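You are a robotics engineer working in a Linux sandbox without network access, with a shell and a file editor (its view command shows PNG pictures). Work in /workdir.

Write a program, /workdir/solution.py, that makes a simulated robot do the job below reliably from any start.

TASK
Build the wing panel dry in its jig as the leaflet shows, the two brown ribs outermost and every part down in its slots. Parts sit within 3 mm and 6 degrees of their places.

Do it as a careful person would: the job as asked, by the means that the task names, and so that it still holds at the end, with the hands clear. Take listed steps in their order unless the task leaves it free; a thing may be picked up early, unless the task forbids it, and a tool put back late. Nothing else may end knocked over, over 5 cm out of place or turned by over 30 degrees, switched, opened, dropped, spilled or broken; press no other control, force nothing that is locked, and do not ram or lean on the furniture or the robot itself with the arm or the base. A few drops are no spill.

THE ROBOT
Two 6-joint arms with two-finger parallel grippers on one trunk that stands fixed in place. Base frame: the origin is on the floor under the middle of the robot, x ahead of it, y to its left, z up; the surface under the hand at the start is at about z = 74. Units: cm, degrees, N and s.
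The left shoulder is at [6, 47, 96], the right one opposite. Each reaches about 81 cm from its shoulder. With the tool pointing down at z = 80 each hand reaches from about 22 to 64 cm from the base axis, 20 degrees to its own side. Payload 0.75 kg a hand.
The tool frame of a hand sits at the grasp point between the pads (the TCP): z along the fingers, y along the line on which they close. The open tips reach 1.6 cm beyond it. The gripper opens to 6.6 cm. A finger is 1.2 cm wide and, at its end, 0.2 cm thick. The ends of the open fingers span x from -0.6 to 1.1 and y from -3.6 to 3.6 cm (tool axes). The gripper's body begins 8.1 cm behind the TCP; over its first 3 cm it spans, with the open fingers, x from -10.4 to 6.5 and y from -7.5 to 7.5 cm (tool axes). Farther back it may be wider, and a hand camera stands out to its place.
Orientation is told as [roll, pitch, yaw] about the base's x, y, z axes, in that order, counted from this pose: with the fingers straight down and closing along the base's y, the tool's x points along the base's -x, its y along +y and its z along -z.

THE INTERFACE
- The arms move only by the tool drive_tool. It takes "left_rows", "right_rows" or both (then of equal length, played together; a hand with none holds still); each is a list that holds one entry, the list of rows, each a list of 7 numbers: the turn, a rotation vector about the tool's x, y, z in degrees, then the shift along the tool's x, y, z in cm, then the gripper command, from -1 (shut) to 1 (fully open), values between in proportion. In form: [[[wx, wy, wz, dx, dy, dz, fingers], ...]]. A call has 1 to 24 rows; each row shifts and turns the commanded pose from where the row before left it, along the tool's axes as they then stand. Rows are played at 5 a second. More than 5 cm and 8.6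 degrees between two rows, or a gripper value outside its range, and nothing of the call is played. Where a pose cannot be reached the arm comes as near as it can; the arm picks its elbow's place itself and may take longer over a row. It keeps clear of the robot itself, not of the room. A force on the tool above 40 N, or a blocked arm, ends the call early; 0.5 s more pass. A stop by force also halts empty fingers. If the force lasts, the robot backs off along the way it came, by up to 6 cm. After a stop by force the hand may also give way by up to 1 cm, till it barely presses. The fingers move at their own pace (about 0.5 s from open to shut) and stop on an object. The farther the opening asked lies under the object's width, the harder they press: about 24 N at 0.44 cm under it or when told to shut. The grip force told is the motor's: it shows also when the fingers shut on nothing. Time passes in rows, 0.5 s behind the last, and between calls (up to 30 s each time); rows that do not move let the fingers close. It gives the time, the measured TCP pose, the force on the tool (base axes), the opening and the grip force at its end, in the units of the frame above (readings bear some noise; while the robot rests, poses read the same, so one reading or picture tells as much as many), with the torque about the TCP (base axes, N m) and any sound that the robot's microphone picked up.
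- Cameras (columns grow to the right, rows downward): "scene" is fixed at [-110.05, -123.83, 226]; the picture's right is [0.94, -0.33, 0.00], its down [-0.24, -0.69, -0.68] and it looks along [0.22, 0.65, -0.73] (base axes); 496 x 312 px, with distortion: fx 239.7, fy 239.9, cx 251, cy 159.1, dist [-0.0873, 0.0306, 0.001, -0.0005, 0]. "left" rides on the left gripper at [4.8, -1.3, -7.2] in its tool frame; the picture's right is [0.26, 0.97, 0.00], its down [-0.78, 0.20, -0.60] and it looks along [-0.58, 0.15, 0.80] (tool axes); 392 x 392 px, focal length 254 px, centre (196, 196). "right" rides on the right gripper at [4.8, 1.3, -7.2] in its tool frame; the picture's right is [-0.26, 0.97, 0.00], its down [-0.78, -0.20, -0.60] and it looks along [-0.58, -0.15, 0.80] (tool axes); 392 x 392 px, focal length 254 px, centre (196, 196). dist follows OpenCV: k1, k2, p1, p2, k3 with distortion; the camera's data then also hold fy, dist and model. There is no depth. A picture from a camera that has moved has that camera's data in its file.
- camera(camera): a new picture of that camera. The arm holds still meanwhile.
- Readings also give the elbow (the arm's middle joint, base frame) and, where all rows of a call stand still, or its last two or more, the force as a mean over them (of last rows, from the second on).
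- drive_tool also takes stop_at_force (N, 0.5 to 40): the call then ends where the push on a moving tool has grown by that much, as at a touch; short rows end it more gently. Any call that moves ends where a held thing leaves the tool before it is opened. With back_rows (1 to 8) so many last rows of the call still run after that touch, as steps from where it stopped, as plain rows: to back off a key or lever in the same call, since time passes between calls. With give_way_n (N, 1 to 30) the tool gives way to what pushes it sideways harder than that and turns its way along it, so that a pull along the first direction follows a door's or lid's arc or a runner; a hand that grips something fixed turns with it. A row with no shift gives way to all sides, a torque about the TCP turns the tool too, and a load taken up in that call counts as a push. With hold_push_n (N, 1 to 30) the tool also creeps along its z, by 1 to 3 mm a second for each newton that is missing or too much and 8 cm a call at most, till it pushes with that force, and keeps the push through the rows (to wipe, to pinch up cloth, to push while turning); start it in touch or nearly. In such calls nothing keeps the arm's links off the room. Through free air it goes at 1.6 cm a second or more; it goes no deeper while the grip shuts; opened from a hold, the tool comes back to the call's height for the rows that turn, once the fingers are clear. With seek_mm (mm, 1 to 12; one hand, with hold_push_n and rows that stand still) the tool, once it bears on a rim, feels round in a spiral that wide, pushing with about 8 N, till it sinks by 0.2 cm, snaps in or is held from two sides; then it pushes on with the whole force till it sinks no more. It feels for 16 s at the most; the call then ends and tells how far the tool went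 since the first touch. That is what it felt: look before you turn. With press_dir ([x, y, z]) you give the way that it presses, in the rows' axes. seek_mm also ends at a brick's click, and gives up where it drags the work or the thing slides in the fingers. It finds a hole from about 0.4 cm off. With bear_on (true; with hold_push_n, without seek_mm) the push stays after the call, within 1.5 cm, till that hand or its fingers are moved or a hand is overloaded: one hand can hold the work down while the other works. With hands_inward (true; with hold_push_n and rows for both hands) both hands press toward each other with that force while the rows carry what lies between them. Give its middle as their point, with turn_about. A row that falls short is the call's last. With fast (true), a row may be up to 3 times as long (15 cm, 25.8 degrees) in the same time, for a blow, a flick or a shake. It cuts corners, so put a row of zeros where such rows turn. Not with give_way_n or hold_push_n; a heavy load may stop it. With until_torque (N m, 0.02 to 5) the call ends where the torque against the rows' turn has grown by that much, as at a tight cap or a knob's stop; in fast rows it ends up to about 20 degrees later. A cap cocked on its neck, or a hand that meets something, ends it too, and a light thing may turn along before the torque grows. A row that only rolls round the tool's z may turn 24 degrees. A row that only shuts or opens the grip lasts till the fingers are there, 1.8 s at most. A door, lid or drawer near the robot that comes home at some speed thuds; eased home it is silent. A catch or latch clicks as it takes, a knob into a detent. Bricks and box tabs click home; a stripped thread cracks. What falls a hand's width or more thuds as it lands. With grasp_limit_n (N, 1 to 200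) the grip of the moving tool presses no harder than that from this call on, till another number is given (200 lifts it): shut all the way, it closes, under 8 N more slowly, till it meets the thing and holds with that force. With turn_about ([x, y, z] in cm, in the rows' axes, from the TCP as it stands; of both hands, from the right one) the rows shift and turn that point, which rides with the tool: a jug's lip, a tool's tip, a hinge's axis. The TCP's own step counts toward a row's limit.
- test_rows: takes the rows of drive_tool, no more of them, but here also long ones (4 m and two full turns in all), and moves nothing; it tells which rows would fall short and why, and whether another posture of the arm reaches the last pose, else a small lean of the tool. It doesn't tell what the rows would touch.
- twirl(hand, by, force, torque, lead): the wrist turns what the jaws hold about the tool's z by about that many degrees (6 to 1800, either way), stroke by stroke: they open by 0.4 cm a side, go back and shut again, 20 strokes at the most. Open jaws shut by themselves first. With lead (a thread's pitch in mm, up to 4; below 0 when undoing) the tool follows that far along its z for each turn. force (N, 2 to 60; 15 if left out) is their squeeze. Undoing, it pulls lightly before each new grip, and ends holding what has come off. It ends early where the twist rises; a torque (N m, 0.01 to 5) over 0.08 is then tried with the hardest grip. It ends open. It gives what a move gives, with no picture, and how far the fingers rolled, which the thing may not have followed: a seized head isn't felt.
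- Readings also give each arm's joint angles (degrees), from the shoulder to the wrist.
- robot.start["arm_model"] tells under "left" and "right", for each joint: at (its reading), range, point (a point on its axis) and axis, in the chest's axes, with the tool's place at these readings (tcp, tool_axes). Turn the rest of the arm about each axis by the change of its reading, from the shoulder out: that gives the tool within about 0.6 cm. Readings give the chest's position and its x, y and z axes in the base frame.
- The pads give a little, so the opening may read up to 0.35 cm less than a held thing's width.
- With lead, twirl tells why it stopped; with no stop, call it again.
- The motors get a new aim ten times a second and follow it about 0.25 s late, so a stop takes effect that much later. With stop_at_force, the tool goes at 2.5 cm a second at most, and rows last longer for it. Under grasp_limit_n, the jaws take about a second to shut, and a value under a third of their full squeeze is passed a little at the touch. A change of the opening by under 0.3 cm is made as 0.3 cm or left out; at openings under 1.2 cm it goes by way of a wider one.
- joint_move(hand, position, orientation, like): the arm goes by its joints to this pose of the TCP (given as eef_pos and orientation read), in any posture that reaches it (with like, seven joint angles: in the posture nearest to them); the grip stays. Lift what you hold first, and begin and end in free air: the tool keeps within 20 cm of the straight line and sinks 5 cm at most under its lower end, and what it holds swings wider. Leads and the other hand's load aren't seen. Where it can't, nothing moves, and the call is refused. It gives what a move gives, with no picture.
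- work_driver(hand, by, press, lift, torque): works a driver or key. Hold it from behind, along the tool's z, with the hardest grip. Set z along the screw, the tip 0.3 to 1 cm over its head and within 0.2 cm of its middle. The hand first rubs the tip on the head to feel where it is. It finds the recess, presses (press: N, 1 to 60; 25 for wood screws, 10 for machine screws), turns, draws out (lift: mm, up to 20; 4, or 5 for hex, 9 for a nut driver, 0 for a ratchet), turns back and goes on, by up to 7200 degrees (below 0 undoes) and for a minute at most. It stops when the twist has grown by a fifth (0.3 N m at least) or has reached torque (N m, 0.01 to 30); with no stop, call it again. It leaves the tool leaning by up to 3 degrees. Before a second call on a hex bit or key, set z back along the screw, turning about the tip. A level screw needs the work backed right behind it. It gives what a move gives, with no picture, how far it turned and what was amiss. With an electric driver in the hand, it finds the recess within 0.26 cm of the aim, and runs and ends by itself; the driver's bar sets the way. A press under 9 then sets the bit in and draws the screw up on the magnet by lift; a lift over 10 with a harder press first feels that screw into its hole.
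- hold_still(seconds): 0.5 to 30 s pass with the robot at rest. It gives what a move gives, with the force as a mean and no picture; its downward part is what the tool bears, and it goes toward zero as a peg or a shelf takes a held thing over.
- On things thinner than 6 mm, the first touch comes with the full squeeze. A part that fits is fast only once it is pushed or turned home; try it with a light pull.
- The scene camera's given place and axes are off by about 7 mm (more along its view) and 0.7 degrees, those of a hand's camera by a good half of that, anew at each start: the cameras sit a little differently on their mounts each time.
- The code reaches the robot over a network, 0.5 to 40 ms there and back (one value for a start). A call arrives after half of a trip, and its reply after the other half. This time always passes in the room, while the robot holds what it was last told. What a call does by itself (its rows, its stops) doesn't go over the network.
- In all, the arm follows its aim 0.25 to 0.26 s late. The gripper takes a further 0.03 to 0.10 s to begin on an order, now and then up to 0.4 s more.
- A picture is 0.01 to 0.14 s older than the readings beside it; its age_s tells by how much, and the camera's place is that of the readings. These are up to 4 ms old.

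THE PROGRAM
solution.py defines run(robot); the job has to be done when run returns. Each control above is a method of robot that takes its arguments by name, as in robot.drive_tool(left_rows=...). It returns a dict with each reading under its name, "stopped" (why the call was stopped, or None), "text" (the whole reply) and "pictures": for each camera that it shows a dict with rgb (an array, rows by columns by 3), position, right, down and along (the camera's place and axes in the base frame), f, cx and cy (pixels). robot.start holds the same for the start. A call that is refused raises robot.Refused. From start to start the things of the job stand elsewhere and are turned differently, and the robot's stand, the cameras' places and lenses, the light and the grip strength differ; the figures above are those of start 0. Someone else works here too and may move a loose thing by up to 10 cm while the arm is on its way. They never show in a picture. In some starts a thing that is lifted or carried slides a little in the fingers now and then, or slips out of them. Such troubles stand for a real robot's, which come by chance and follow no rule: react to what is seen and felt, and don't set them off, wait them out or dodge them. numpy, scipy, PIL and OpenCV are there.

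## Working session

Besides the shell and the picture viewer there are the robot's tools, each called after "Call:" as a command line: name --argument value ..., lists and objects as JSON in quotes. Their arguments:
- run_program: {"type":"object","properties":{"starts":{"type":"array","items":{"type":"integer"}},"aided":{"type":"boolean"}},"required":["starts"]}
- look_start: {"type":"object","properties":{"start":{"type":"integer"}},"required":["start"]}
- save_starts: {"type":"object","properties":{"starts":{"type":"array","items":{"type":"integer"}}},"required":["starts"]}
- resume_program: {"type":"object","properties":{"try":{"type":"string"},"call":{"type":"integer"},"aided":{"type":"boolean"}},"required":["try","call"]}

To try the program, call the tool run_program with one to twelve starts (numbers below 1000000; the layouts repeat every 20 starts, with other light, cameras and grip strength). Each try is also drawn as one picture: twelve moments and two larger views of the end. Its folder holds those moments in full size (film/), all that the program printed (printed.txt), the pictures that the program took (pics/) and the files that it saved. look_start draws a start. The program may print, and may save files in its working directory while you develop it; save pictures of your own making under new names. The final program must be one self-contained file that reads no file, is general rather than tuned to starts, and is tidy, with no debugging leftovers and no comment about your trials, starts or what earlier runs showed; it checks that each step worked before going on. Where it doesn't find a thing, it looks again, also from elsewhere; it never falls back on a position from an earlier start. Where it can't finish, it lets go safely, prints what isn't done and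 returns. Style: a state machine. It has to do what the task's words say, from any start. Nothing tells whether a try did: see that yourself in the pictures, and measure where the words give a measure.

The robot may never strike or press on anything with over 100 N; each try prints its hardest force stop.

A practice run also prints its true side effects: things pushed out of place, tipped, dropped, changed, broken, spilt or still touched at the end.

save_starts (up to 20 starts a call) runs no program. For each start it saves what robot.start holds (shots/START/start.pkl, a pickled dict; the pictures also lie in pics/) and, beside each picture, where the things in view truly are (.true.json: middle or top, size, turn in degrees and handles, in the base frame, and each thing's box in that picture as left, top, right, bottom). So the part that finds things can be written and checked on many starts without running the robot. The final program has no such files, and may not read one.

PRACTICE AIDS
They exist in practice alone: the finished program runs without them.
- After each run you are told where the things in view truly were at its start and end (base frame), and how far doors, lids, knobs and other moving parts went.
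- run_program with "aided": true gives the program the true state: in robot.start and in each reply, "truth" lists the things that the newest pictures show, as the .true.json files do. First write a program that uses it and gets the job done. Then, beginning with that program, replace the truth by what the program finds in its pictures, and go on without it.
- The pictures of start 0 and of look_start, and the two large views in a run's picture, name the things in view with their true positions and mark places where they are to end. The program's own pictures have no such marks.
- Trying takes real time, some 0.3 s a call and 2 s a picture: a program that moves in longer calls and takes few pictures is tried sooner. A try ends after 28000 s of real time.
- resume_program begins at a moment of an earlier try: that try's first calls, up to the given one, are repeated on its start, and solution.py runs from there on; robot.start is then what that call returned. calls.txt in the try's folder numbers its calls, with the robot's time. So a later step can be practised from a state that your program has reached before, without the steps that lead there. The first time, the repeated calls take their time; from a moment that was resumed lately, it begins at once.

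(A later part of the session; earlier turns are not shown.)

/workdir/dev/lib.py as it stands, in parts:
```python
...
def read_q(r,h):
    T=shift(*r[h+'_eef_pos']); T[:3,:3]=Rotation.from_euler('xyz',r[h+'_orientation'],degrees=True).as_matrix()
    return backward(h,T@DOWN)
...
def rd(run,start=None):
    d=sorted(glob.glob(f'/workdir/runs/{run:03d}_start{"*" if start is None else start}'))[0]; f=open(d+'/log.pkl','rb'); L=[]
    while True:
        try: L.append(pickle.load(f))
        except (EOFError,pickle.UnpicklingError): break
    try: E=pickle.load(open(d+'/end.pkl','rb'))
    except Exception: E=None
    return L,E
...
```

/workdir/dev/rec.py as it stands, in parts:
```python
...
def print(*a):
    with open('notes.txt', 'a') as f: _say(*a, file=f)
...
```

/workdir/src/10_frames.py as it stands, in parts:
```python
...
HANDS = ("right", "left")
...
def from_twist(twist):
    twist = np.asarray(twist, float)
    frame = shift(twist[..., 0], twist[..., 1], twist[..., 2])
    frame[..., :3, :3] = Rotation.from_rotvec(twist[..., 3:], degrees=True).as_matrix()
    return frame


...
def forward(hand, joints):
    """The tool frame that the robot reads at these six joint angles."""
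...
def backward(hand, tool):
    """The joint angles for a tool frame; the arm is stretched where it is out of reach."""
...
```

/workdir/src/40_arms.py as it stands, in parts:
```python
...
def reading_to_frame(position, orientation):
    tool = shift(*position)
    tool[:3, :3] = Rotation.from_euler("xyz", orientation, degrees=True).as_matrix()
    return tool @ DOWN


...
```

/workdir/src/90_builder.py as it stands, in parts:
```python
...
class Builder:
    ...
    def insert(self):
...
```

View /workdir/tmp/a.png

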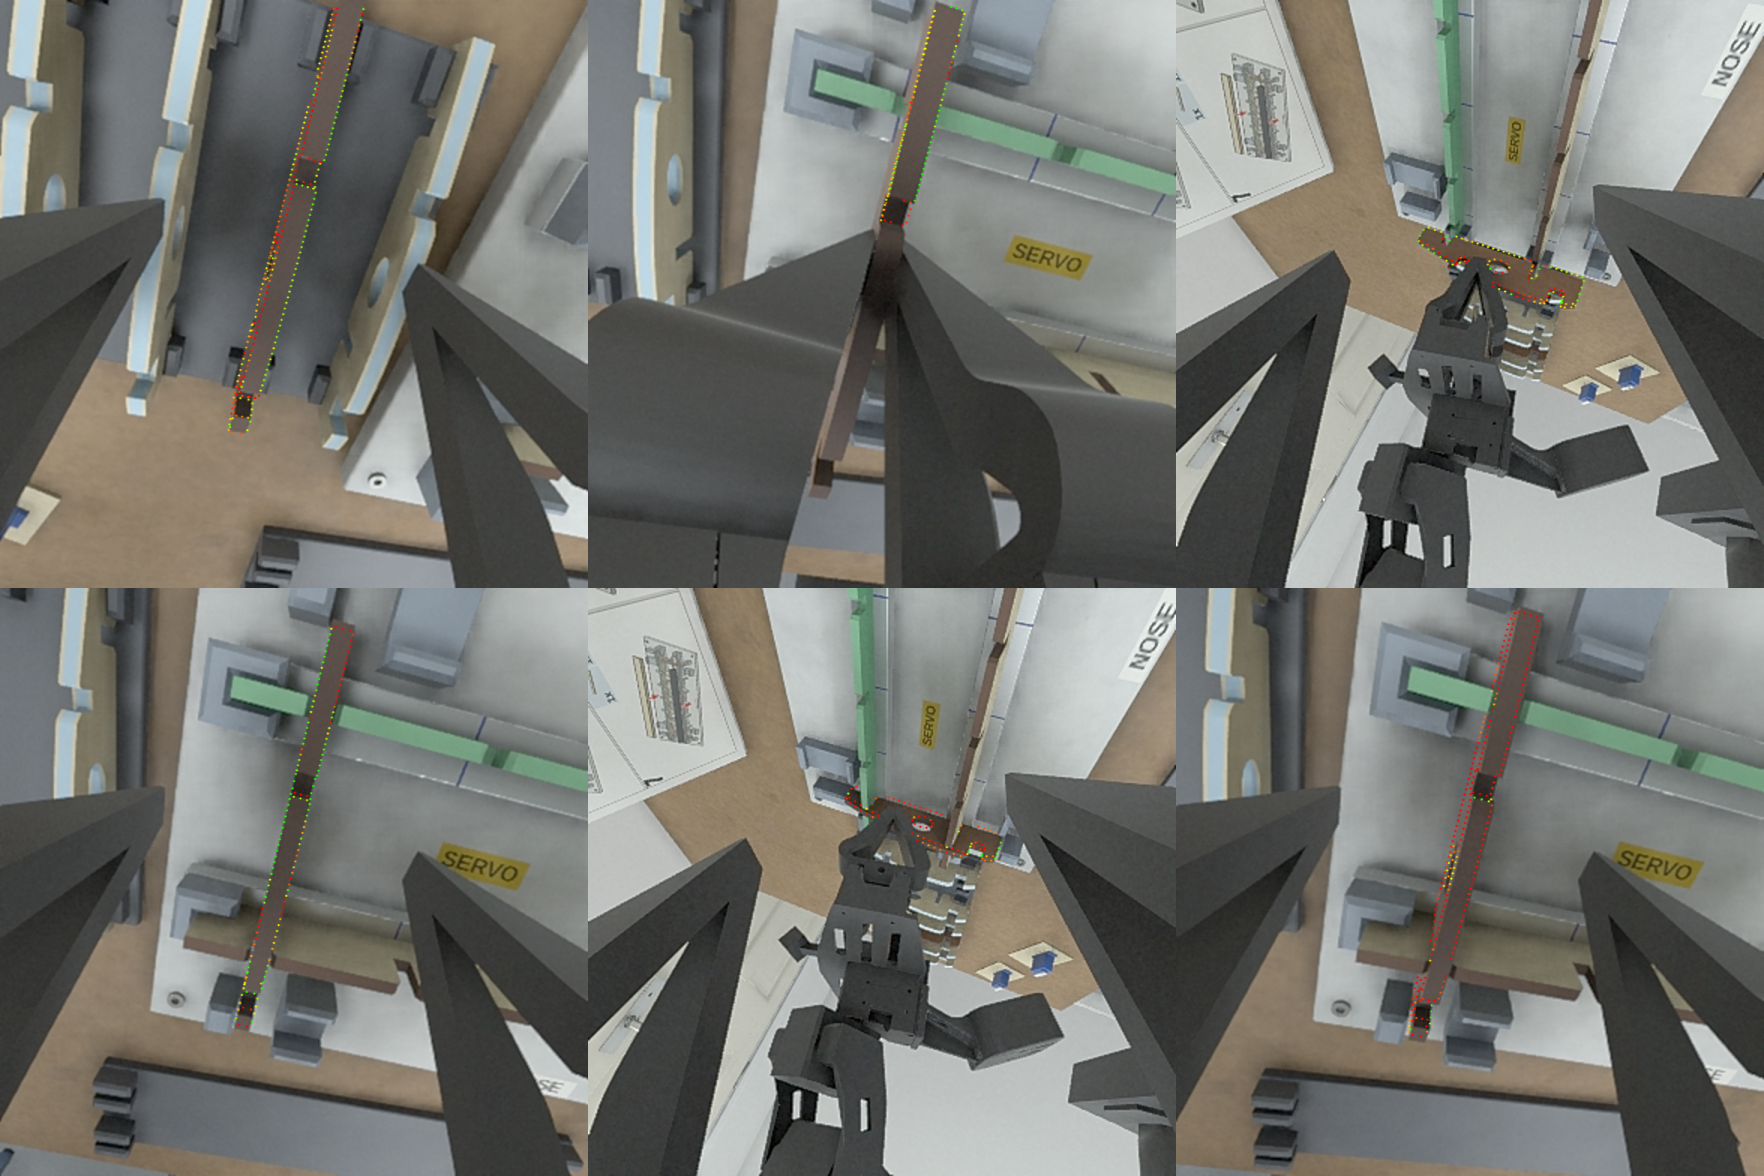

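```bash
cd /workdir && cat >> dev/lib.py <<'E'

def joint_log(L):
    """(n, hand, start measured, commands[], end measured, reply) for drive calls"""
    cmd={}; last=L[0][2]; out=[]
    for n,(name,k,r) in enumerate(L):
        if isinstance(r,str) or name in('camera','start'): continue
        if name=='joint_move': cmd[k['hand']]=reading_to_frame(k['position'],k['orientation'])
        if name=='drive_tool':
            for h in HANDS:
                if h+'_rows' in k:
                    T=cmd[h]; Q=[backward(h,T)]
                    for row in k[h+'_rows'][0]: T=T@from_twist(row[3:6]+row[:3]); Q.append(backward(h,T))
                    cmd[h]=T if not r['stopped'] else forward(h,read_q(r,h)); out.append((n,h,read_q(last,h),np.array(Q),read_q(r,h),r))
        last=r
    return out
E
python3 - <<'E'
import sys; sys.path.insert(0,'/workdir/dev')
from lib import *
L,E=rd(12,2)
for n,h,q0,Q,q1,r in joint_log(L):
    if 77<n<90 or 93<n<104 or 132<n<140: print(n,len(Q)-1,'dcmd',Q[-1]-Q[0],'moved',q1-q0,'cmd-meas',Q[-1]-q1)
E
```

```text
78 1 dcmd [-0.27  1.11 -0.24  0.4   0.05 -0.66] moved [-0.02  0.04  0.36  0.45 -0.02 -0.24] cmd-meas [-0.07 -1.04 -1.09 -0.02  0.39 -0.21]
79 2 dcmd [0. 0. 0. 0. 0. 0.] moved [ 0.   -0.02  0.06  0.   -0.04 -0.01] cmd-meas [-0.07 -1.03 -1.15 -0.03  0.43 -0.2 ]
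80 4 dcmd [-0.42 -1.12  0.42 -0.72 -0.9   0.76] moved [-0.37 -0.06  0.04 -0.46 -0.38  0.01] cmd-meas [-0.12 -2.08 -0.77 -0.29 -0.08  0.55]
81 1 dcmd [ 0.65 -0.42  0.04 -0.28 -0.22  0.25] moved [ 0.12 -0.43  0.12 -0.63 -0.69  0.34] cmd-meas [ 0.4  -2.07 -0.85  0.05  0.39  0.47]
82 1 dcmd [ 0.12 -0.17 -0.35  0.91  0.51 -0.78] moved [ 0.15 -0.22  0.04  0.68  0.6  -0.04] cmd-meas [ 0.37 -2.02 -1.24  0.28  0.3  -0.28]
83 1 dcmd [-0.29  0.71 -0.15 -0.75 -0.24 -0.04] moved [ 0.08  0.02 -0.1  -0.52 -0.36 -0.09] cmd-meas [-0.   -1.34 -1.29  0.05  0.42 -0.23]
84 5 dcmd [-0.26  2.59  1.03  0.66 -2.07 -1.11] moved [-0.04  2.1   0.01  0.68 -1.31 -1.14] cmd-meas [-0.22 -0.84 -0.28  0.03 -0.34 -0.2 ]
85 1 dcmd [ 0.29 -1.41  0.11 -0.38 -0.42  1.56] moved [-0.01 -0.05  0.1  -0.42 -0.7   0.92] cmd-meas [ 0.08 -2.2  -0.26  0.07 -0.06  0.44]
86 1 dcmd [-0.01 -0.13 -0.51  0.03  0.22 -0.56] moved [ 0.02 -0.14 -0.01  0.05  0.2   0.11] cmd-meas [ 0.06 -2.19 -0.75  0.06 -0.03 -0.22]
87 1 dcmd [ 0.02  0.72 -0.01  0.05  0.2   0.11] moved [ 0.01 -0.03  0.01 -0.08 -0.03 -0.04] cmd-meas [ 0.07 -1.45 -0.78  0.19  0.19 -0.08]
88 2 dcmd [ 0.  0. -0. -0.  0.  0.] moved [-0.    0.04 -0.12  0.01  0.22  0.  ] cmd-meas [ 0.07 -1.49 -0.66  0.17 -0.03 -0.08]
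89 7 dcmd [ 0.01 -4.22 -1.4  -0.54  4.7   1.27] moved [ 0.07 -3.39 -1.25 -0.39  4.69  1.25] cmd-meas [ 0.   -2.31 -0.82  0.02 -0.02 -0.06]
95 2 dcmd [-0.13  0.11  0.99  0.45 -1.29  0.9 ] moved [ 0.02  0.26  0.2   0.19 -0.62  0.42] cmd-meas [-0.39 -1.06  0.09  0.29 -0.08  0.34]
96 1 dcmd [-0.08 -1.39  0.39  0.11 -0.31 -0.86] moved [-0.1   0.03  0.62  0.21 -0.5  -0.12] cmd-meas [-0.37 -2.47 -0.15  0.19  0.11 -0.4 ]
97 1 dcmd [ 0.37 -0.07 -1.18 -0.06  0.12  0.38] moved [ 0.01 -0.07 -0.29 -0.09  0.15  0.02] cmd-meas [-0.01 -2.47 -1.03  0.22  0.08 -0.04]
98 1 dcmd [ 0.01  0.    1.13 -0.09 -0.09  0.02] moved [-0.03  0.    0.4  -0.02 -0.46 -0.09] cmd-meas [ 0.03 -2.48 -0.3   0.15  0.46  0.07]
99 1 dcmd [-0.03 -0.   -0.97 -0.02  0.28 -0.09] moved [ 0.02 -0.06 -0.32 -0.05  0.53  0.02] cmd-meas [-0.02 -2.42 -0.95  0.18  0.21 -0.04]
100 5 dcmd [ 0.02  2.14  1.15  0.23 -1.09 -0.53] moved [-0.01  0.39  0.53  0.11 -1.06 -0.14] cmd-meas [ 0.01 -0.67 -0.34  0.3   0.18 -0.43]
101 5 dcmd [-0.01  0.87  0.24  0.12 -1.09 -0.23] moved [-0.05  0.6   0.73  0.29 -1.49 -0.83] cmd-meas [ 0.05 -0.4  -0.83  0.12  0.58  0.17]
102 1 dcmd [-0.05 -1.17  0.21  0.01 -0.23 -0.19] moved [-0.01  0.03 -0.04 -0.02 -0.01  0.1 ] cmd-meas [ 0.01 -1.6  -0.59  0.15  0.36 -0.12]
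103 2 dcmd [0. 0. 0. 0. 0. 0.] moved [ 0.    0.02 -0.06 -0.02  0.18  0.02] cmd-meas [ 0.   -1.62 -0.53  0.18  0.18 -0.14]
133 4 dcmd [ 0.88 -1.57  2.59  0.08 -2.06 -0.62] moved [ 0.32 -0.36  2.57  0.23 -2.27 -1.  ] cmd-meas [ 0.45 -2.1  -0.53  0.05  0.06 -0.02]
134 1 dcmd [-0.72 -0.04 -0.78 -0.16  0.68  0.65] moved [ 0.01  0.11 -0.27 -0.19  0.28  0.01] cmd-meas [-0.28 -2.25 -1.04  0.08  0.46  0.61]
135 1 dcmd [-0.04 -0.12  0.3   0.01 -0.57  0.21] moved [-0.11 -0.12  0.31  0.05 -0.7   0.04] cmd-meas [-0.21 -2.25 -1.04  0.03  0.6   0.79]
136 1 dcmd [ 0.73 -0.04 -0.32  0.05  0.48  0.19] moved [ 0.04  0.03 -0.43 -0.02  0.99  0.41] cmd-meas [ 0.47 -2.32 -0.93  0.1   0.09  0.57]
137 1 dcmd [-0.35 -0.01  0.6  -0.02 -0.08 -0.83] moved [ 0.04 -0.01 -0.01 -0.11 -0.13 -0.01] cmd-meas [ 0.08 -2.32 -0.32  0.19  0.15 -0.25]
138 5 dcmd [ 0.04  2.41  0.38  0.09 -1.22 -0.29] moved [-0.06  0.53  0.98  0.28 -1.83 -0.66] cmd-meas [ 0.18 -0.43 -0.93 -0.    0.76  0.12]
139 5 dcmd [ 0.33  0.83 -0.38  0.08 -1.03  0.61] moved [ 0.    0.89 -0.54  0.21 -0.26  0.04] cmd-meas [ 0.51 -0.48 -0.77 -0.13 -0.02  0.69]
```

```bash
cd /workdir && ls && wc -l src/*.py dev/*.py && cat mk && ls runs | tail -30
```

```text
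__pycache__
dev
explib.py
explib2.py
kin.py
mk
pics
plan1.py
plan2.py
plan3.py
runs
shots
solution.py
src
start0
tmp
tools.py
   227 src/10_frames.py
   263 src/20_shapes.py
   357 src/30_vision.py
   130 src/40_arms.py
   133 src/50_room.py
   220 src/60_bench.py
   142 src/70_plan.py
   323 src/90_builder.py
    67 dev/ba.py
    25 dev/col.py
    51 dev/fit0.py
    11 dev/kerr.py
    27 dev/kerr2.py
    27 dev/kerr3.py
   112 dev/lib.py
     6 dev/m.py
    79 dev/models0.py
     6 dev/ov.py
    30 dev/rec.py
    31 dev/t_cal.py
    29 dev/t_col.py
    10 dev/t_find.py
    19 dev/t_jig.py
    22 dev/t_plan.py
    19 dev/t_score.py
   126 dev/vis0.py
    42 dev/watch.py
  2534 total
#!/bin/sh
# ./mk dev|final
cd /workdir
if [ "$1" = final ]; then cat src/*.py > solution.py; else cat src/*.py dev/rec.py dev/watch.py $2 > solution.py; fi
python3 -m py_compile solution.py && wc -l solution.py
002_start1
003_start0
004_start2
005_start2
006_start2
006_start5
007_start2
007_start5
008_start2
009_start1
010_start0
010_start10
010_start2
010_start3
010_start4
010_start5
010_start6
010_start7
010_start8
010_start9
011_start11
011_start12
011_start13
011_start14
011_start15
011_start16
011_start17
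011_start18
011_start19
012_start2
```

```bash
cd /workdir && cat src/00* src/10_frames.py src/20_shapes.py 2>/dev/null
```

```text
"""Builds the wing panel dry in its jig, with two arms and their hand cameras.

The fixed jig serves to calibrate both arms. Every thing is found by matching
its shape against the pictures, and a state machine then carries the parts
into the jig in the leaflet's order. Units: cm, degrees and N.
"""
from collections import namedtuple

import cv2
import numpy as np
from scipy.spatial import cKDTree
from scipy.spatial.transform import Rotation

cv2.setNumThreads(1)
RANDOM = np.random.default_rng(1)
TABLE_Z = 74.0
HANDS = ("right", "left")
SIDE = {"left": 1, "right": -1}


# ---------------------------------------------------------------- frames
# A frame is a 4 x 4 matrix, or a stack of them. A twist is a shift in cm
# followed by a rotation vector in degrees.

def shift(x=0.0, y=0.0, z=0.0):
    origin = np.stack(np.broadcast_arrays(x, y, z), -1)
    frame = np.tile(np.eye(4), origin.shape[:-1] + (1, 1))
    frame[..., :3, 3] = origin
    return frame


def turn(axis, degrees):
    i, j = {"x": (1, 2), "y": (2, 0), "z": (0, 1)}[axis]
    angle = np.radians(degrees)
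    frame = np.tile(np.eye(4), np.shape(angle) + (1, 1))
    frame[..., i, i] = frame[..., j, j] = np.cos(angle)
    frame[..., j, i] = np.sin(angle)
    frame[..., i, j] = -np.sin(angle)
    return frame


def inverse(frame):
    result = frame.copy()
    result[..., :3, :3] = np.swapaxes(frame[..., :3, :3], -1, -2)
    result[..., :3, 3:] = -result[..., :3, :3] @ frame[..., :3, 3:]
    return result


def apply(frame, points):
    points = np.asarray(points, float)
    origin = frame[..., :3, 3] if points.ndim == 1 else frame[..., None, :3, 3]
    return points @ np.swapaxes(frame[..., :3, :3], -1, -2) + origin


def from_twist(twist):
    twist = np.asarray(twist, float)
    frame = shift(twist[..., 0], twist[..., 1], twist[..., 2])
    frame[..., :3, :3] = Rotation.from_rotvec(twist[..., 3:], degrees=True).as_matrix()
    return frame


def twist_between(start, end):
    """The twist, in the axes of start, that leads to end."""
    step = inverse(start) @ end
    rotation = Rotation.from_matrix(step[..., :3, :3]).as_rotvec(degrees=True)
    return np.concatenate([step[..., :3, 3], rotation], -1)


def adjoint(frame):
    """Carries a small twist from a frame's own axes into those of its parent."""
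    matrix = np.zeros(frame.shape[:-2] + (6, 6))
    matrix[..., :3, :3] = matrix[..., 3:, 3:] = frame[..., :3, :3]
    matrix[..., :3, 3:] = np.radians(np.cross(frame[..., :3, 3:], frame[..., :3, :3], axis=-2))
    return matrix


def carried(covariance, matrix):
    return matrix @ covariance @ np.swapaxes(matrix, -1, -2)


def spread(*deviations):
    return np.diag(np.square(deviations))


def norm(vectors):
    return np.linalg.norm(vectors, axis=-1)


def heading(frame):
    return np.degrees(np.arctan2(-frame[0, 1], frame[1, 1]))


# ---------------------------------------------------------------- kinematics

UPPER_ARM, FOREARM, WRIST_TO_TCP = np.hypot(6, 30), 30.0, 19.97
ELBOW_OFFSET = np.degrees(np.arctan2(6, 30))
JOINT_LOW = np.array([-100, -60, 24, -125, 10, -172])
JOINT_HIGH = np.array([120, 68.5, 150, 125, 108, 172])
DOWN = turn("y", 180)
CAMERA_MOUNT = {"left": from_twist([4.8, -1.3, -7.2, -31.18, -23.96, 72.45]),
                "right": from_twist([4.8, 1.3, -7.2, -25.71, -33.38, 100.83])}


def shoulder(hand):
    return shift(6, 47 * SIDE[hand], 96)


def forward(hand, joints):
    """The tool frame that the robot reads at these six joint angles."""
    q = np.moveaxis(np.asarray(joints, float), -1, 0)
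    sign = -SIDE[hand]
    return (shoulder(hand) @ turn("z", sign * q[0])
            @ turn("y", q[1] + ELBOW_OFFSET) @ shift(z=UPPER_ARM)
            @ turn("y", q[2] - ELBOW_OFFSET) @ shift(z=FOREARM)
            @ turn("z", sign * q[3]) @ turn("y", q[4]) @ turn("z", sign * q[5])
            @ shift(z=WRIST_TO_TCP))


def backward(hand, tool):
    """The joint angles for a tool frame; the arm is stretched where it is out of reach."""
    sign = -SIDE[hand]
    wrist = inverse(shoulder(hand)) @ tool @ shift(z=-WRIST_TO_TCP)
    x, y, z = np.moveaxis(wrist[..., :3, 3], -1, 0)
    cosine = (x * x + y * y + z * z - UPPER_ARM ** 2 - FOREARM ** 2) / (2 * UPPER_ARM * FOREARM)
    bend = np.arccos(np.clip(cosine, -1, 1))
    azimuth = np.arctan2(y, x)
    lift = (np.arctan2(np.hypot(x, y), z)
            - np.arctan2(FOREARM * np.sin(bend), UPPER_ARM + FOREARM * np.cos(bend)))
    m = turn("y", -np.degrees(lift + bend)) @ turn("z", -np.degrees(azimuth)) @ wrist
    angles = np.stack([sign * azimuth, lift, bend,
                       sign * np.arctan2(m[..., 1, 2], m[..., 0, 2]),
                       np.arccos(np.clip(m[..., 2, 2], -1, 1)),
                       sign * np.arctan2(m[..., 2, 1], -m[..., 2, 0])], -1)
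    return np.degrees(angles) + [0, -ELBOW_OFFSET, ELBOW_OFFSET, 0, 0, 0]


def joint_room(joints):
    """Degrees left to the nearest joint limit; below zero where a pose is not to be used."""
    return np.minimum(joints - JOINT_LOW, JOINT_HIGH - joints).min(-1)


class Calibration:
    """Where the hands and their cameras truly are, learnt from pictures of the jig.

    Each arm has 18 errors: of the camera's mount, of its joint readings and of
    its shoulder. The last three values are the place of the jig.
    """

    ARM_DEVIATION = [0.3] * 3 + [0.5] * 3 + [0.7] * 3 + [2.5] * 3 + [0.7, 0.4, 0.5] + [0.5] * 3
    SLICE = {"left": slice(0, 18), "right": slice(18, 36)}
    PICTURE_NOISE = spread(0.025, 0.025, 0.025, 0.06, 0.06, 0.06)

    def __init__(self):
        self.prior = spread(*self.ARM_DEVIATION * 2, 10, 10, 10)
        self.forget()

    def forget(self):
        self.covariance = self.prior
        self.expected = np.zeros(39)
        self.values = np.zeros(39)
        self.sightings = []

    def base(self, hand, values):
        mounted = shoulder(hand)
        return mounted @ from_twist(values[self.SLICE[hand]][12:]) @ inverse(mounted)

    def tool(self, hand, joints, values=None):
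        values = self.values if values is None else values
        return self.base(hand, values) @ forward(hand, joints + values[self.SLICE[hand]][6:12])

    def joints(self, hand, tool):
        nominal = inverse(self.base(hand, self.values)) @ tool
        return backward(hand, nominal) - self.values[self.SLICE[hand]][6:12]

    def mount(self, hand, values=None):
        values = self.values if values is None else values
        return CAMERA_MOUNT[hand] @ from_twist(values[self.SLICE[hand]][:6])

    def camera(self, hand, joints, values=None):
        return self.tool(hand, joints, values) @ self.mount(hand, values)

    def jig(self, values=None):
        x, y, yaw = (self.values if values is None else values)[36:]
        return shift(x, y, TABLE_Z) @ turn("z", yaw)

    def guess_jig(self, pose):
        self.values[36:] = self.expected[36:] = pose[0, 3], pose[1, 3], heading(pose)

    def jig_in_camera(self, hand, joints, values=None):
        return inverse(self.camera(hand, joints, values)) @ self.jig(values)

    def jacobian(self, hand, joints):
        """How the jig's frame in a picture moves with each of the values."""
        now = self.jig_in_camera(hand, joints)
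        columns = np.zeros(now.shape[:-2] + (6, 39))
        for k in np.r_[self.SLICE[hand], 36:39]:
            moved = self.jig_in_camera(hand, joints, self.values + 0.01 * np.eye(39)[k])
            columns[..., k] = twist_between(now, moved) / 0.01
        return columns

    def picture_noise(self, hand, joints):
        return carried(self.PICTURE_NOISE, adjoint(inverse(self.jig_in_camera(hand, joints))))

    def doubt(self, hand, joints):
        """The covariance of the jig's frame as this camera should see it."""
        return (carried(self.covariance, self.jacobian(hand, joints))
                + self.picture_noise(hand, joints))

    def learn(self, hand, joints, seen, covariance):
        """Takes in the jig's frame as seen in one picture, and solves for all values anew."""
        weight = np.linalg.inv(covariance + self.picture_noise(hand, joints))
        self.sightings.append((hand, joints, seen, weight, self.jacobian(hand, joints)))
        for patience in (np.inf, 60, 20):
            normal = np.linalg.inv(self.prior)
            pull = normal @ (self.expected - self.values)
            for hand, joints, seen, weight, jacobian in self.sightings:
                miss = twist_between(self.jig_in_camera(hand, joints), seen)
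                trust = 1 / max(1.0, miss @ weight @ miss / patience)
                normal += trust * jacobian.T @ weight @ jacobian
                pull += trust * jacobian.T @ weight @ miss
            self.covariance = np.linalg.inv(normal)
            self.values = self.values + self.covariance @ pull

    def count(self, hand):
        return sum(sighting[0] == hand for sighting in self.sightings)


# ---------------------------------------------------------------- shapes
# A thing's x runs from the wing's nose to its tail, y along the span and z up
# from its underside.

COLOURS = dict(
    table=(119, 98, 69), plate=(178, 187, 186), rail=(150, 158, 157), block=(118, 135, 148),
    mark=(50, 58, 125), label=(190, 168, 50), white=(220, 226, 223), ply=(178, 168, 130),
    burnt=(80, 62, 52), green=(60, 95, 52), lime=(118, 182, 137), foam=(165, 195, 203),
    brown=(88, 62, 40), dark_brown=(64, 52, 46), rack=(57, 62, 64), blue=(56, 80, 132),
    tray=(192, 188, 150), carbon=(52, 54, 55), spruce=(200, 158, 100), grey=(80, 84, 84),
    balsa=(215, 213, 187), finger=(28, 28, 28))
STATIONS = np.arange(-15, 16, 5)
MAIN_X, REAR_X = -4.0, 3.5
PLATE_Z, RAIL_Z = 1.15, 2.15


class Shape:
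    """A body of flat faces, each of one colour."""

    def __init__(self):
        self.vertices, self.faces, self.paints = [], [], []

    def add_face(self, corners, paint):
        self.faces.append(np.array(corners))
        self.paints.append(paint)

    def loft(self, rings, paint, end_paint=None):
        """Joins polygons of equal corner count."""
        rings = np.array(rings, float)
        area = np.cross(rings[0], np.roll(rings[0], -1, 0)).sum(0)
        if area @ (rings[-1] - rings[0]).mean(0) < 0:
            rings = rings[:, ::-1]
        index = len(self.vertices) + np.arange(rings.size // 3).reshape(rings.shape[:2])
        following = np.roll(index, -1, 1)
        self.vertices += list(rings.reshape(-1, 3))
        for corners in zip(index[:-1].flat, following[:-1].flat, following[1:].flat, index[1:].flat):
            self.add_face(corners, paint)
        self.add_face(index[0, ::-1], end_paint or paint)
        self.add_face(index[-1], end_paint or paint)
        return self

    def box(self, xs, ys, zs, paint, chamfer=0.0):
        (x0, x1), (y0, y1) = sorted(xs), sorted(ys)
        levels = [(zs[0], 0), (zs[1] - chamfer, 0)] + [(zs[1], chamfer)] * (chamfer > 0)
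        return self.loft([[(x0 + c, y0 + c, z), (x1 - c, y0 + c, z), (x1 - c, y1 - c, z),
                           (x0 + c, y1 - c, z)] for z, c in levels], paint)

    def bar(self, profile, length, paint, end_paint=None):
        rings = [[(x, y, z) for x, z in profile] for y in (-length / 2, length / 2)]
        return self.loft(rings, paint, end_paint)

    def decal(self, corners, paint):
        index = len(self.vertices) + np.arange(len(corners))
        self.vertices += list(np.array(corners, float))
        self.add_face(index, paint)
        return self

    def patch(self, x, y, z, width, length, paint):
        return self.decal([(x + a * width / 2, y + b * length / 2, z + 0.01)
                           for a, b in ((-1, -1), (1, -1), (1, 1), (-1, 1))], paint)

    def include(self, other, pose):
        first = len(self.vertices)
        self.vertices += list(apply(pose, other.vertices))
        for face, paint in zip(other.faces, other.paints):
            self.add_face(face + first, paint)
        return self

    def finish(self):
        self.vertices = np.array(self.vertices)
        areas = np.array([np.cross(self.vertices[f], self.vertices[np.roll(f, -1)]).sum(0) / 2
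                          for f in self.faces])
        self.areas = norm(areas)
        self.normals = areas / self.areas[:, None]
        self.anchors = np.array([face[0] for face in self.faces])
        self.colours = np.array([COLOURS[paint] for paint in self.paints], np.float32)
        self.low, self.high = self.vertices.min(0), self.vertices.max(0)
        self.centre = (self.low + self.high) / 2
        owners = {}
        for k, face in enumerate(self.faces):
            for pair in zip(face, np.roll(face, -1)):
                owners.setdefault(tuple(sorted(pair)), []).append(k)
        self.edges = np.array(list(owners))
        self.edge_faces = np.array([(faces[0], faces[-1]) for faces in owners.values()])
        self.gentle = ((self.normals[self.edge_faces].prod(1).sum(1) > 0.78)
                       & (np.ptp(self.edge_faces, axis=1) > 0))
        return self

    def outline(self, step):
        """Points along all edges, about one in each cube of that size."""
        points = np.concatenate([np.linspace(a, b, int(2 * norm(b - a) / step) + 2)
                                 for a, b in self.vertices[self.edges]])
        points = points[np.argsort(-norm(points - self.centre))]
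        return points[np.unique(np.floor((points - self.centre) / step), axis=0,
                                return_index=True)[1]]

    def scatter(self, face, count):
        """Random points on one face."""
        corners = self.vertices[self.faces[face]]
        normal = self.normals[face]
        flat = np.delete(np.arange(3), np.abs(normal).argmax())
        contour = corners[:, flat].astype(np.float32)
        points = RANDOM.uniform(corners.min(0), corners.max(0), (4 * count, 3))
        axis = np.abs(normal).argmax()
        points[:, axis] -= (points - corners[0]) @ normal / normal[axis]
        inside = [cv2.pointPolygonTest(contour, tuple(p), False) >= 0 for p in points[:, flat]]
        return points[inside][:count]


def circle(x, z, radius, corners):
    angles = np.arange(corners) * 2 * np.pi / corners
    return np.c_[x + radius * np.cos(angles), z + radius * np.sin(angles)]


def notch(x, half_width, floor, before, after, chamfer):
    """The corners of a chamfered slot in an edge; the chamfer's sign leads into the material."""
    wide = half_width + abs(chamfer)
    return [(x - wide, before), (x - half_width, before + chamfer), (x - half_width, floor),
            (x + half_width, floor), (x + half_width, after + chamfer), (x + wide, after)]


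def jig_shape():
    shape = Shape().box((-11.05, 11.05), (-19.5, 19.5), (0, PLATE_Z), "plate")
    shape.patch(-10.43, 0, PLATE_Z, 1.27, 4, "white")
    for x in (MAIN_X, REAR_X):
        shape.box((x - 1.08, x + 1.08), (-18.42, 18.42), (PLATE_Z, RAIL_Z), "rail")
        for y in STATIONS:
            shape.patch(x, y, RAIL_Z, 2.16, 0.14, "mark")
        for end in (-1, 1):
            shape.loft([[(x + a, end * b, z) for a, b in (
                (c - 1.08, 16.2 + c), (-0.27 - c, 16.2 + c), (-0.27 - c, 17.53 + c),
                (0.27 + c, 17.53 + c), (0.27 + c, 16.2 + c), (1.08 - c, 16.2 + c),
                (1.08 - c, 18.42 - c), (c - 1.08, 18.42 - c))]
                for z, c in ((RAIL_Z, 0), (3.44, 0), (3.69, 0.25))], "block")
    for end in (-1, 1):
        shape.patch(-0.26, end * 7.5, PLATE_Z, 1.16, 3.55, "label")
        cradle, stop = (end * 11.4, end * 13.6), (end * 15.41, end * 16.61)
        for walls, stop_xs, top in (((-10.14, -9.54, -7.68, -7.07), (-9.35, -7.88), 3.36),
                                    ((5.08, 5.69, 9.56, 10.16), (5.89, 9.36), 2.86)):
            shape.box(walls[::3], cradle, (PLATE_Z, RAIL_Z), "block")
            shape.box(walls[:2], cradle, (RAIL_Z, top), "block", 0.2)
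            shape.box(walls[2:], cradle, (RAIL_Z, top), "block", 0.2)
            shape.box(stop_xs, stop, (PLATE_Z, top), "block", 0.2)
    return shape


def spar_shape(height, floor, edge_paint, face_paint):
    profile = [(17.5, height), (17.5, 0), (-17.5, 0), (-17.5, height)]
    for y in STATIONS:
        profile += notch(y, 0.33, floor, height, height, -0.18)
    rings = [[(x, y, z) for y, z in profile] for x in (-0.25, 0.25)]
    return Shape().loft(rings, edge_paint, face_paint)


def rib_shape(edge_paint, face_paint):
    bottom = ([(-6.65, 0)] + notch(-3.0, 0.28, 1.47, 0, 0, 0.15)
              + notch(4.5, 0.28, 0.96, 0, 0, 0.15) + [(6.65, 0)])
    top = ([(-6.65, 2.31)] + notch(-5.09, 0.52, 1.66, 2.69, 2.9, -0.15)
           + [(-2.7, 3.03), (-1.2, 2.94), (0.3, 2.78)]
           + notch(2.47, 0.33, 1.57, 2.43, 2.28, -0.15) + [(4.8, 1.84), (6.65, 1.31)])
    shape = Shape().bar(bottom + top[::-1], 0.6, edge_paint, face_paint)
    for side in (-1, 1):
        hole = circle(0, 0, 1, 10)[::-side] * [0.9, 0.58] + [-0.3, 1.38]
        shape.decal(np.insert(hole, 1, 0.31 * side, 1), edge_paint)
    return shape


def servo_shape():
    return (Shape().box((-3.4, 3.4), (-2.1, 2.1), (0, 0.25), "tray")
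            .box((-2.59, 0.59), (-0.59, 0.59), (0.25, 0.5), "blue")
            .box((-2.17, 0.17), (-0.59, 0.59), (0.5, 2.41), "blue")
            .box((-1.92, -0.1), (-0.25, 0.25), (2.72, 2.9), "white"))


def rib_holder_shape():
    shape = Shape().box((-6.6, 6.6), (-11.76, 11.76), (0, 0.58), "rack")
    for y in 3.5 * np.arange(-3, 4):
        for end in (-1, 1):
            for side in (-1, 1):
                shape.box((end * 4.86, end * 6.24), (y + side * 0.32, y + side * 0.89),
                          (0.58, 1.44), "rack", 0.15)
    return shape


def spar_holder_shape():
    shape = Shape().box((-3.18, 3.18), (-13.48, 13.48), (0, 0.58), "rack")
    for x in (-2, 2):
        for end in (-1, 1):
            for side in (-1, 1):
                shape.box((x + side * 0.28, x + side * 0.88), (end * 11.49, end * 13.48),
                          (0.58, 1.69), "rack", 0.2)
    return shape


def strip_holder_shape():
    shape = Shape().box((-9.8, 9.8), (-1.5, 1.5), (0, 0.4), "rack")
    shape.box((-1.5, 1.5), (-9, 9), (0, 0.4), "rack")
    for ys in ((-11, -9), (9, 11)):
        shape.box((-9.8, 9.8), ys, (0, 1.4), "rack")
        for xs in ((7.25, 7.65), (8.75, 9.15)):
            shape.box(xs, ys, (1.4, 2.0), "rack")
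    return shape


def leaflet_shape():
    return Shape().bar([(0, 0), (0.3, 0), (13.9, 26.3), (13.6, 26.4)], 42, "white")


def finger_shape():
    """The finger on the tool's +y side, with the hand shut."""
    sections = ((1.6, -0.15, 0.87, 0, 0.08), (-3.9, -2.2, 2.15, 0.42, 2.1),
                (-5.2, -2.7, 3.1, 0.52, 2.6), (-7.5, -2.0, 2.3, 0.7, 2.6))
    return Shape().loft([[(x0, y0, z), (x1, y0, z), (x1, y1, z), (x0, y1, z)]
                         for z, x0, x1, y0, y1 in sections], "finger")


def hand_shape():
    """All of the hand behind the fingers: rail, camera, housing and wrist."""
    return (Shape().box((-1.9, 2.1), (-7.6, 7.6), (-10.2, -7.5), "finger")
            .box((4.3, 6.6), (-2.5, 2.5), (-9.3, -7.0), "finger")
            .bar([(-9.6, -9.1), (-11.2, -12.2), (-7.3, -14.3), (-3.5, -13), (-3.5, -11)],
                 5.4, "finger")
            .box((-3.6, 3.6), (-3.6, 3.6), (-23, -10.2), "finger"))


NOSE_PROFILE = [(0.9, 0), (0.9, 2.29), (0.1, 1.89), (-0.5, 1.43), (-0.82, 1.03), (-0.9, 0.71),
                (-0.8, 0.33), (-0.55, 0.08), (-0.1, 0)]
SHAPES = {kind: shape.finish() for kind, shape in {
    "table": Shape().patch(0, 0, -0.02, 200, 240, "table"),
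    "jig": jig_shape(),
    "leaflet": leaflet_shape(),
    "spar holder": spar_holder_shape(),
    "rib holder": rib_holder_shape(),
    "strip holder": strip_holder_shape(),
    "main spar": spar_shape(2.9, 1.38, "burnt", "ply"),
    "rear spar": spar_shape(1.8, 0.89, "lime", "green"),
    "end rib": rib_shape("dark_brown", "brown"),
    "foam rib": rib_shape("foam", "ply"),
    "servo mount": servo_shape(),
    "carbon tube": Shape().bar(circle(0, 0.5, 0.5, 16), 32.6, "carbon"),
    "stringer": Shape().box((-0.3, 0.3), (-16.3, 16.3), (0, 0.8), "spruce"),
    "leading edge": Shape().bar(NOSE_PROFILE, 30.6, "grey"),
    "trailing edge": Shape().bar([(-1.9, 0), (1.9, 0), (1.9, 0.26), (-1.9, 1.28)], 30.6, "balsa"),
    "finger": finger_shape(),
    "hand": hand_shape(),
}.items()}
TABLE = SHAPES["table"], shift(50, 0, TABLE_Z)
FINGER_POINTS = SHAPES["finger"].outline(0.35)
FINGER_POINTS = FINGER_POINTS[(FINGER_POINTS[:, 2] > -2.5) | (np.arange(len(FINGER_POINTS)) % 4 == 0)]
BODY_POINTS = SHAPES["hand"].outline(2.0)


def both_fingers(points, opening):
    points = points + np.multiply.outer(opening, [[0, 0.5, 0]])
    return np.concatenate([points, points * [1, -1, 1]], -2)


def hand_items(tool, opening):
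    mirrored = np.diag([1.0, -1, 1, 1])
    return [(SHAPES["hand"], tool), (SHAPES["finger"], tool @ shift(y=opening / 2)),
            (SHAPES["finger"], tool @ mirrored @ shift(y=opening / 2))]
```

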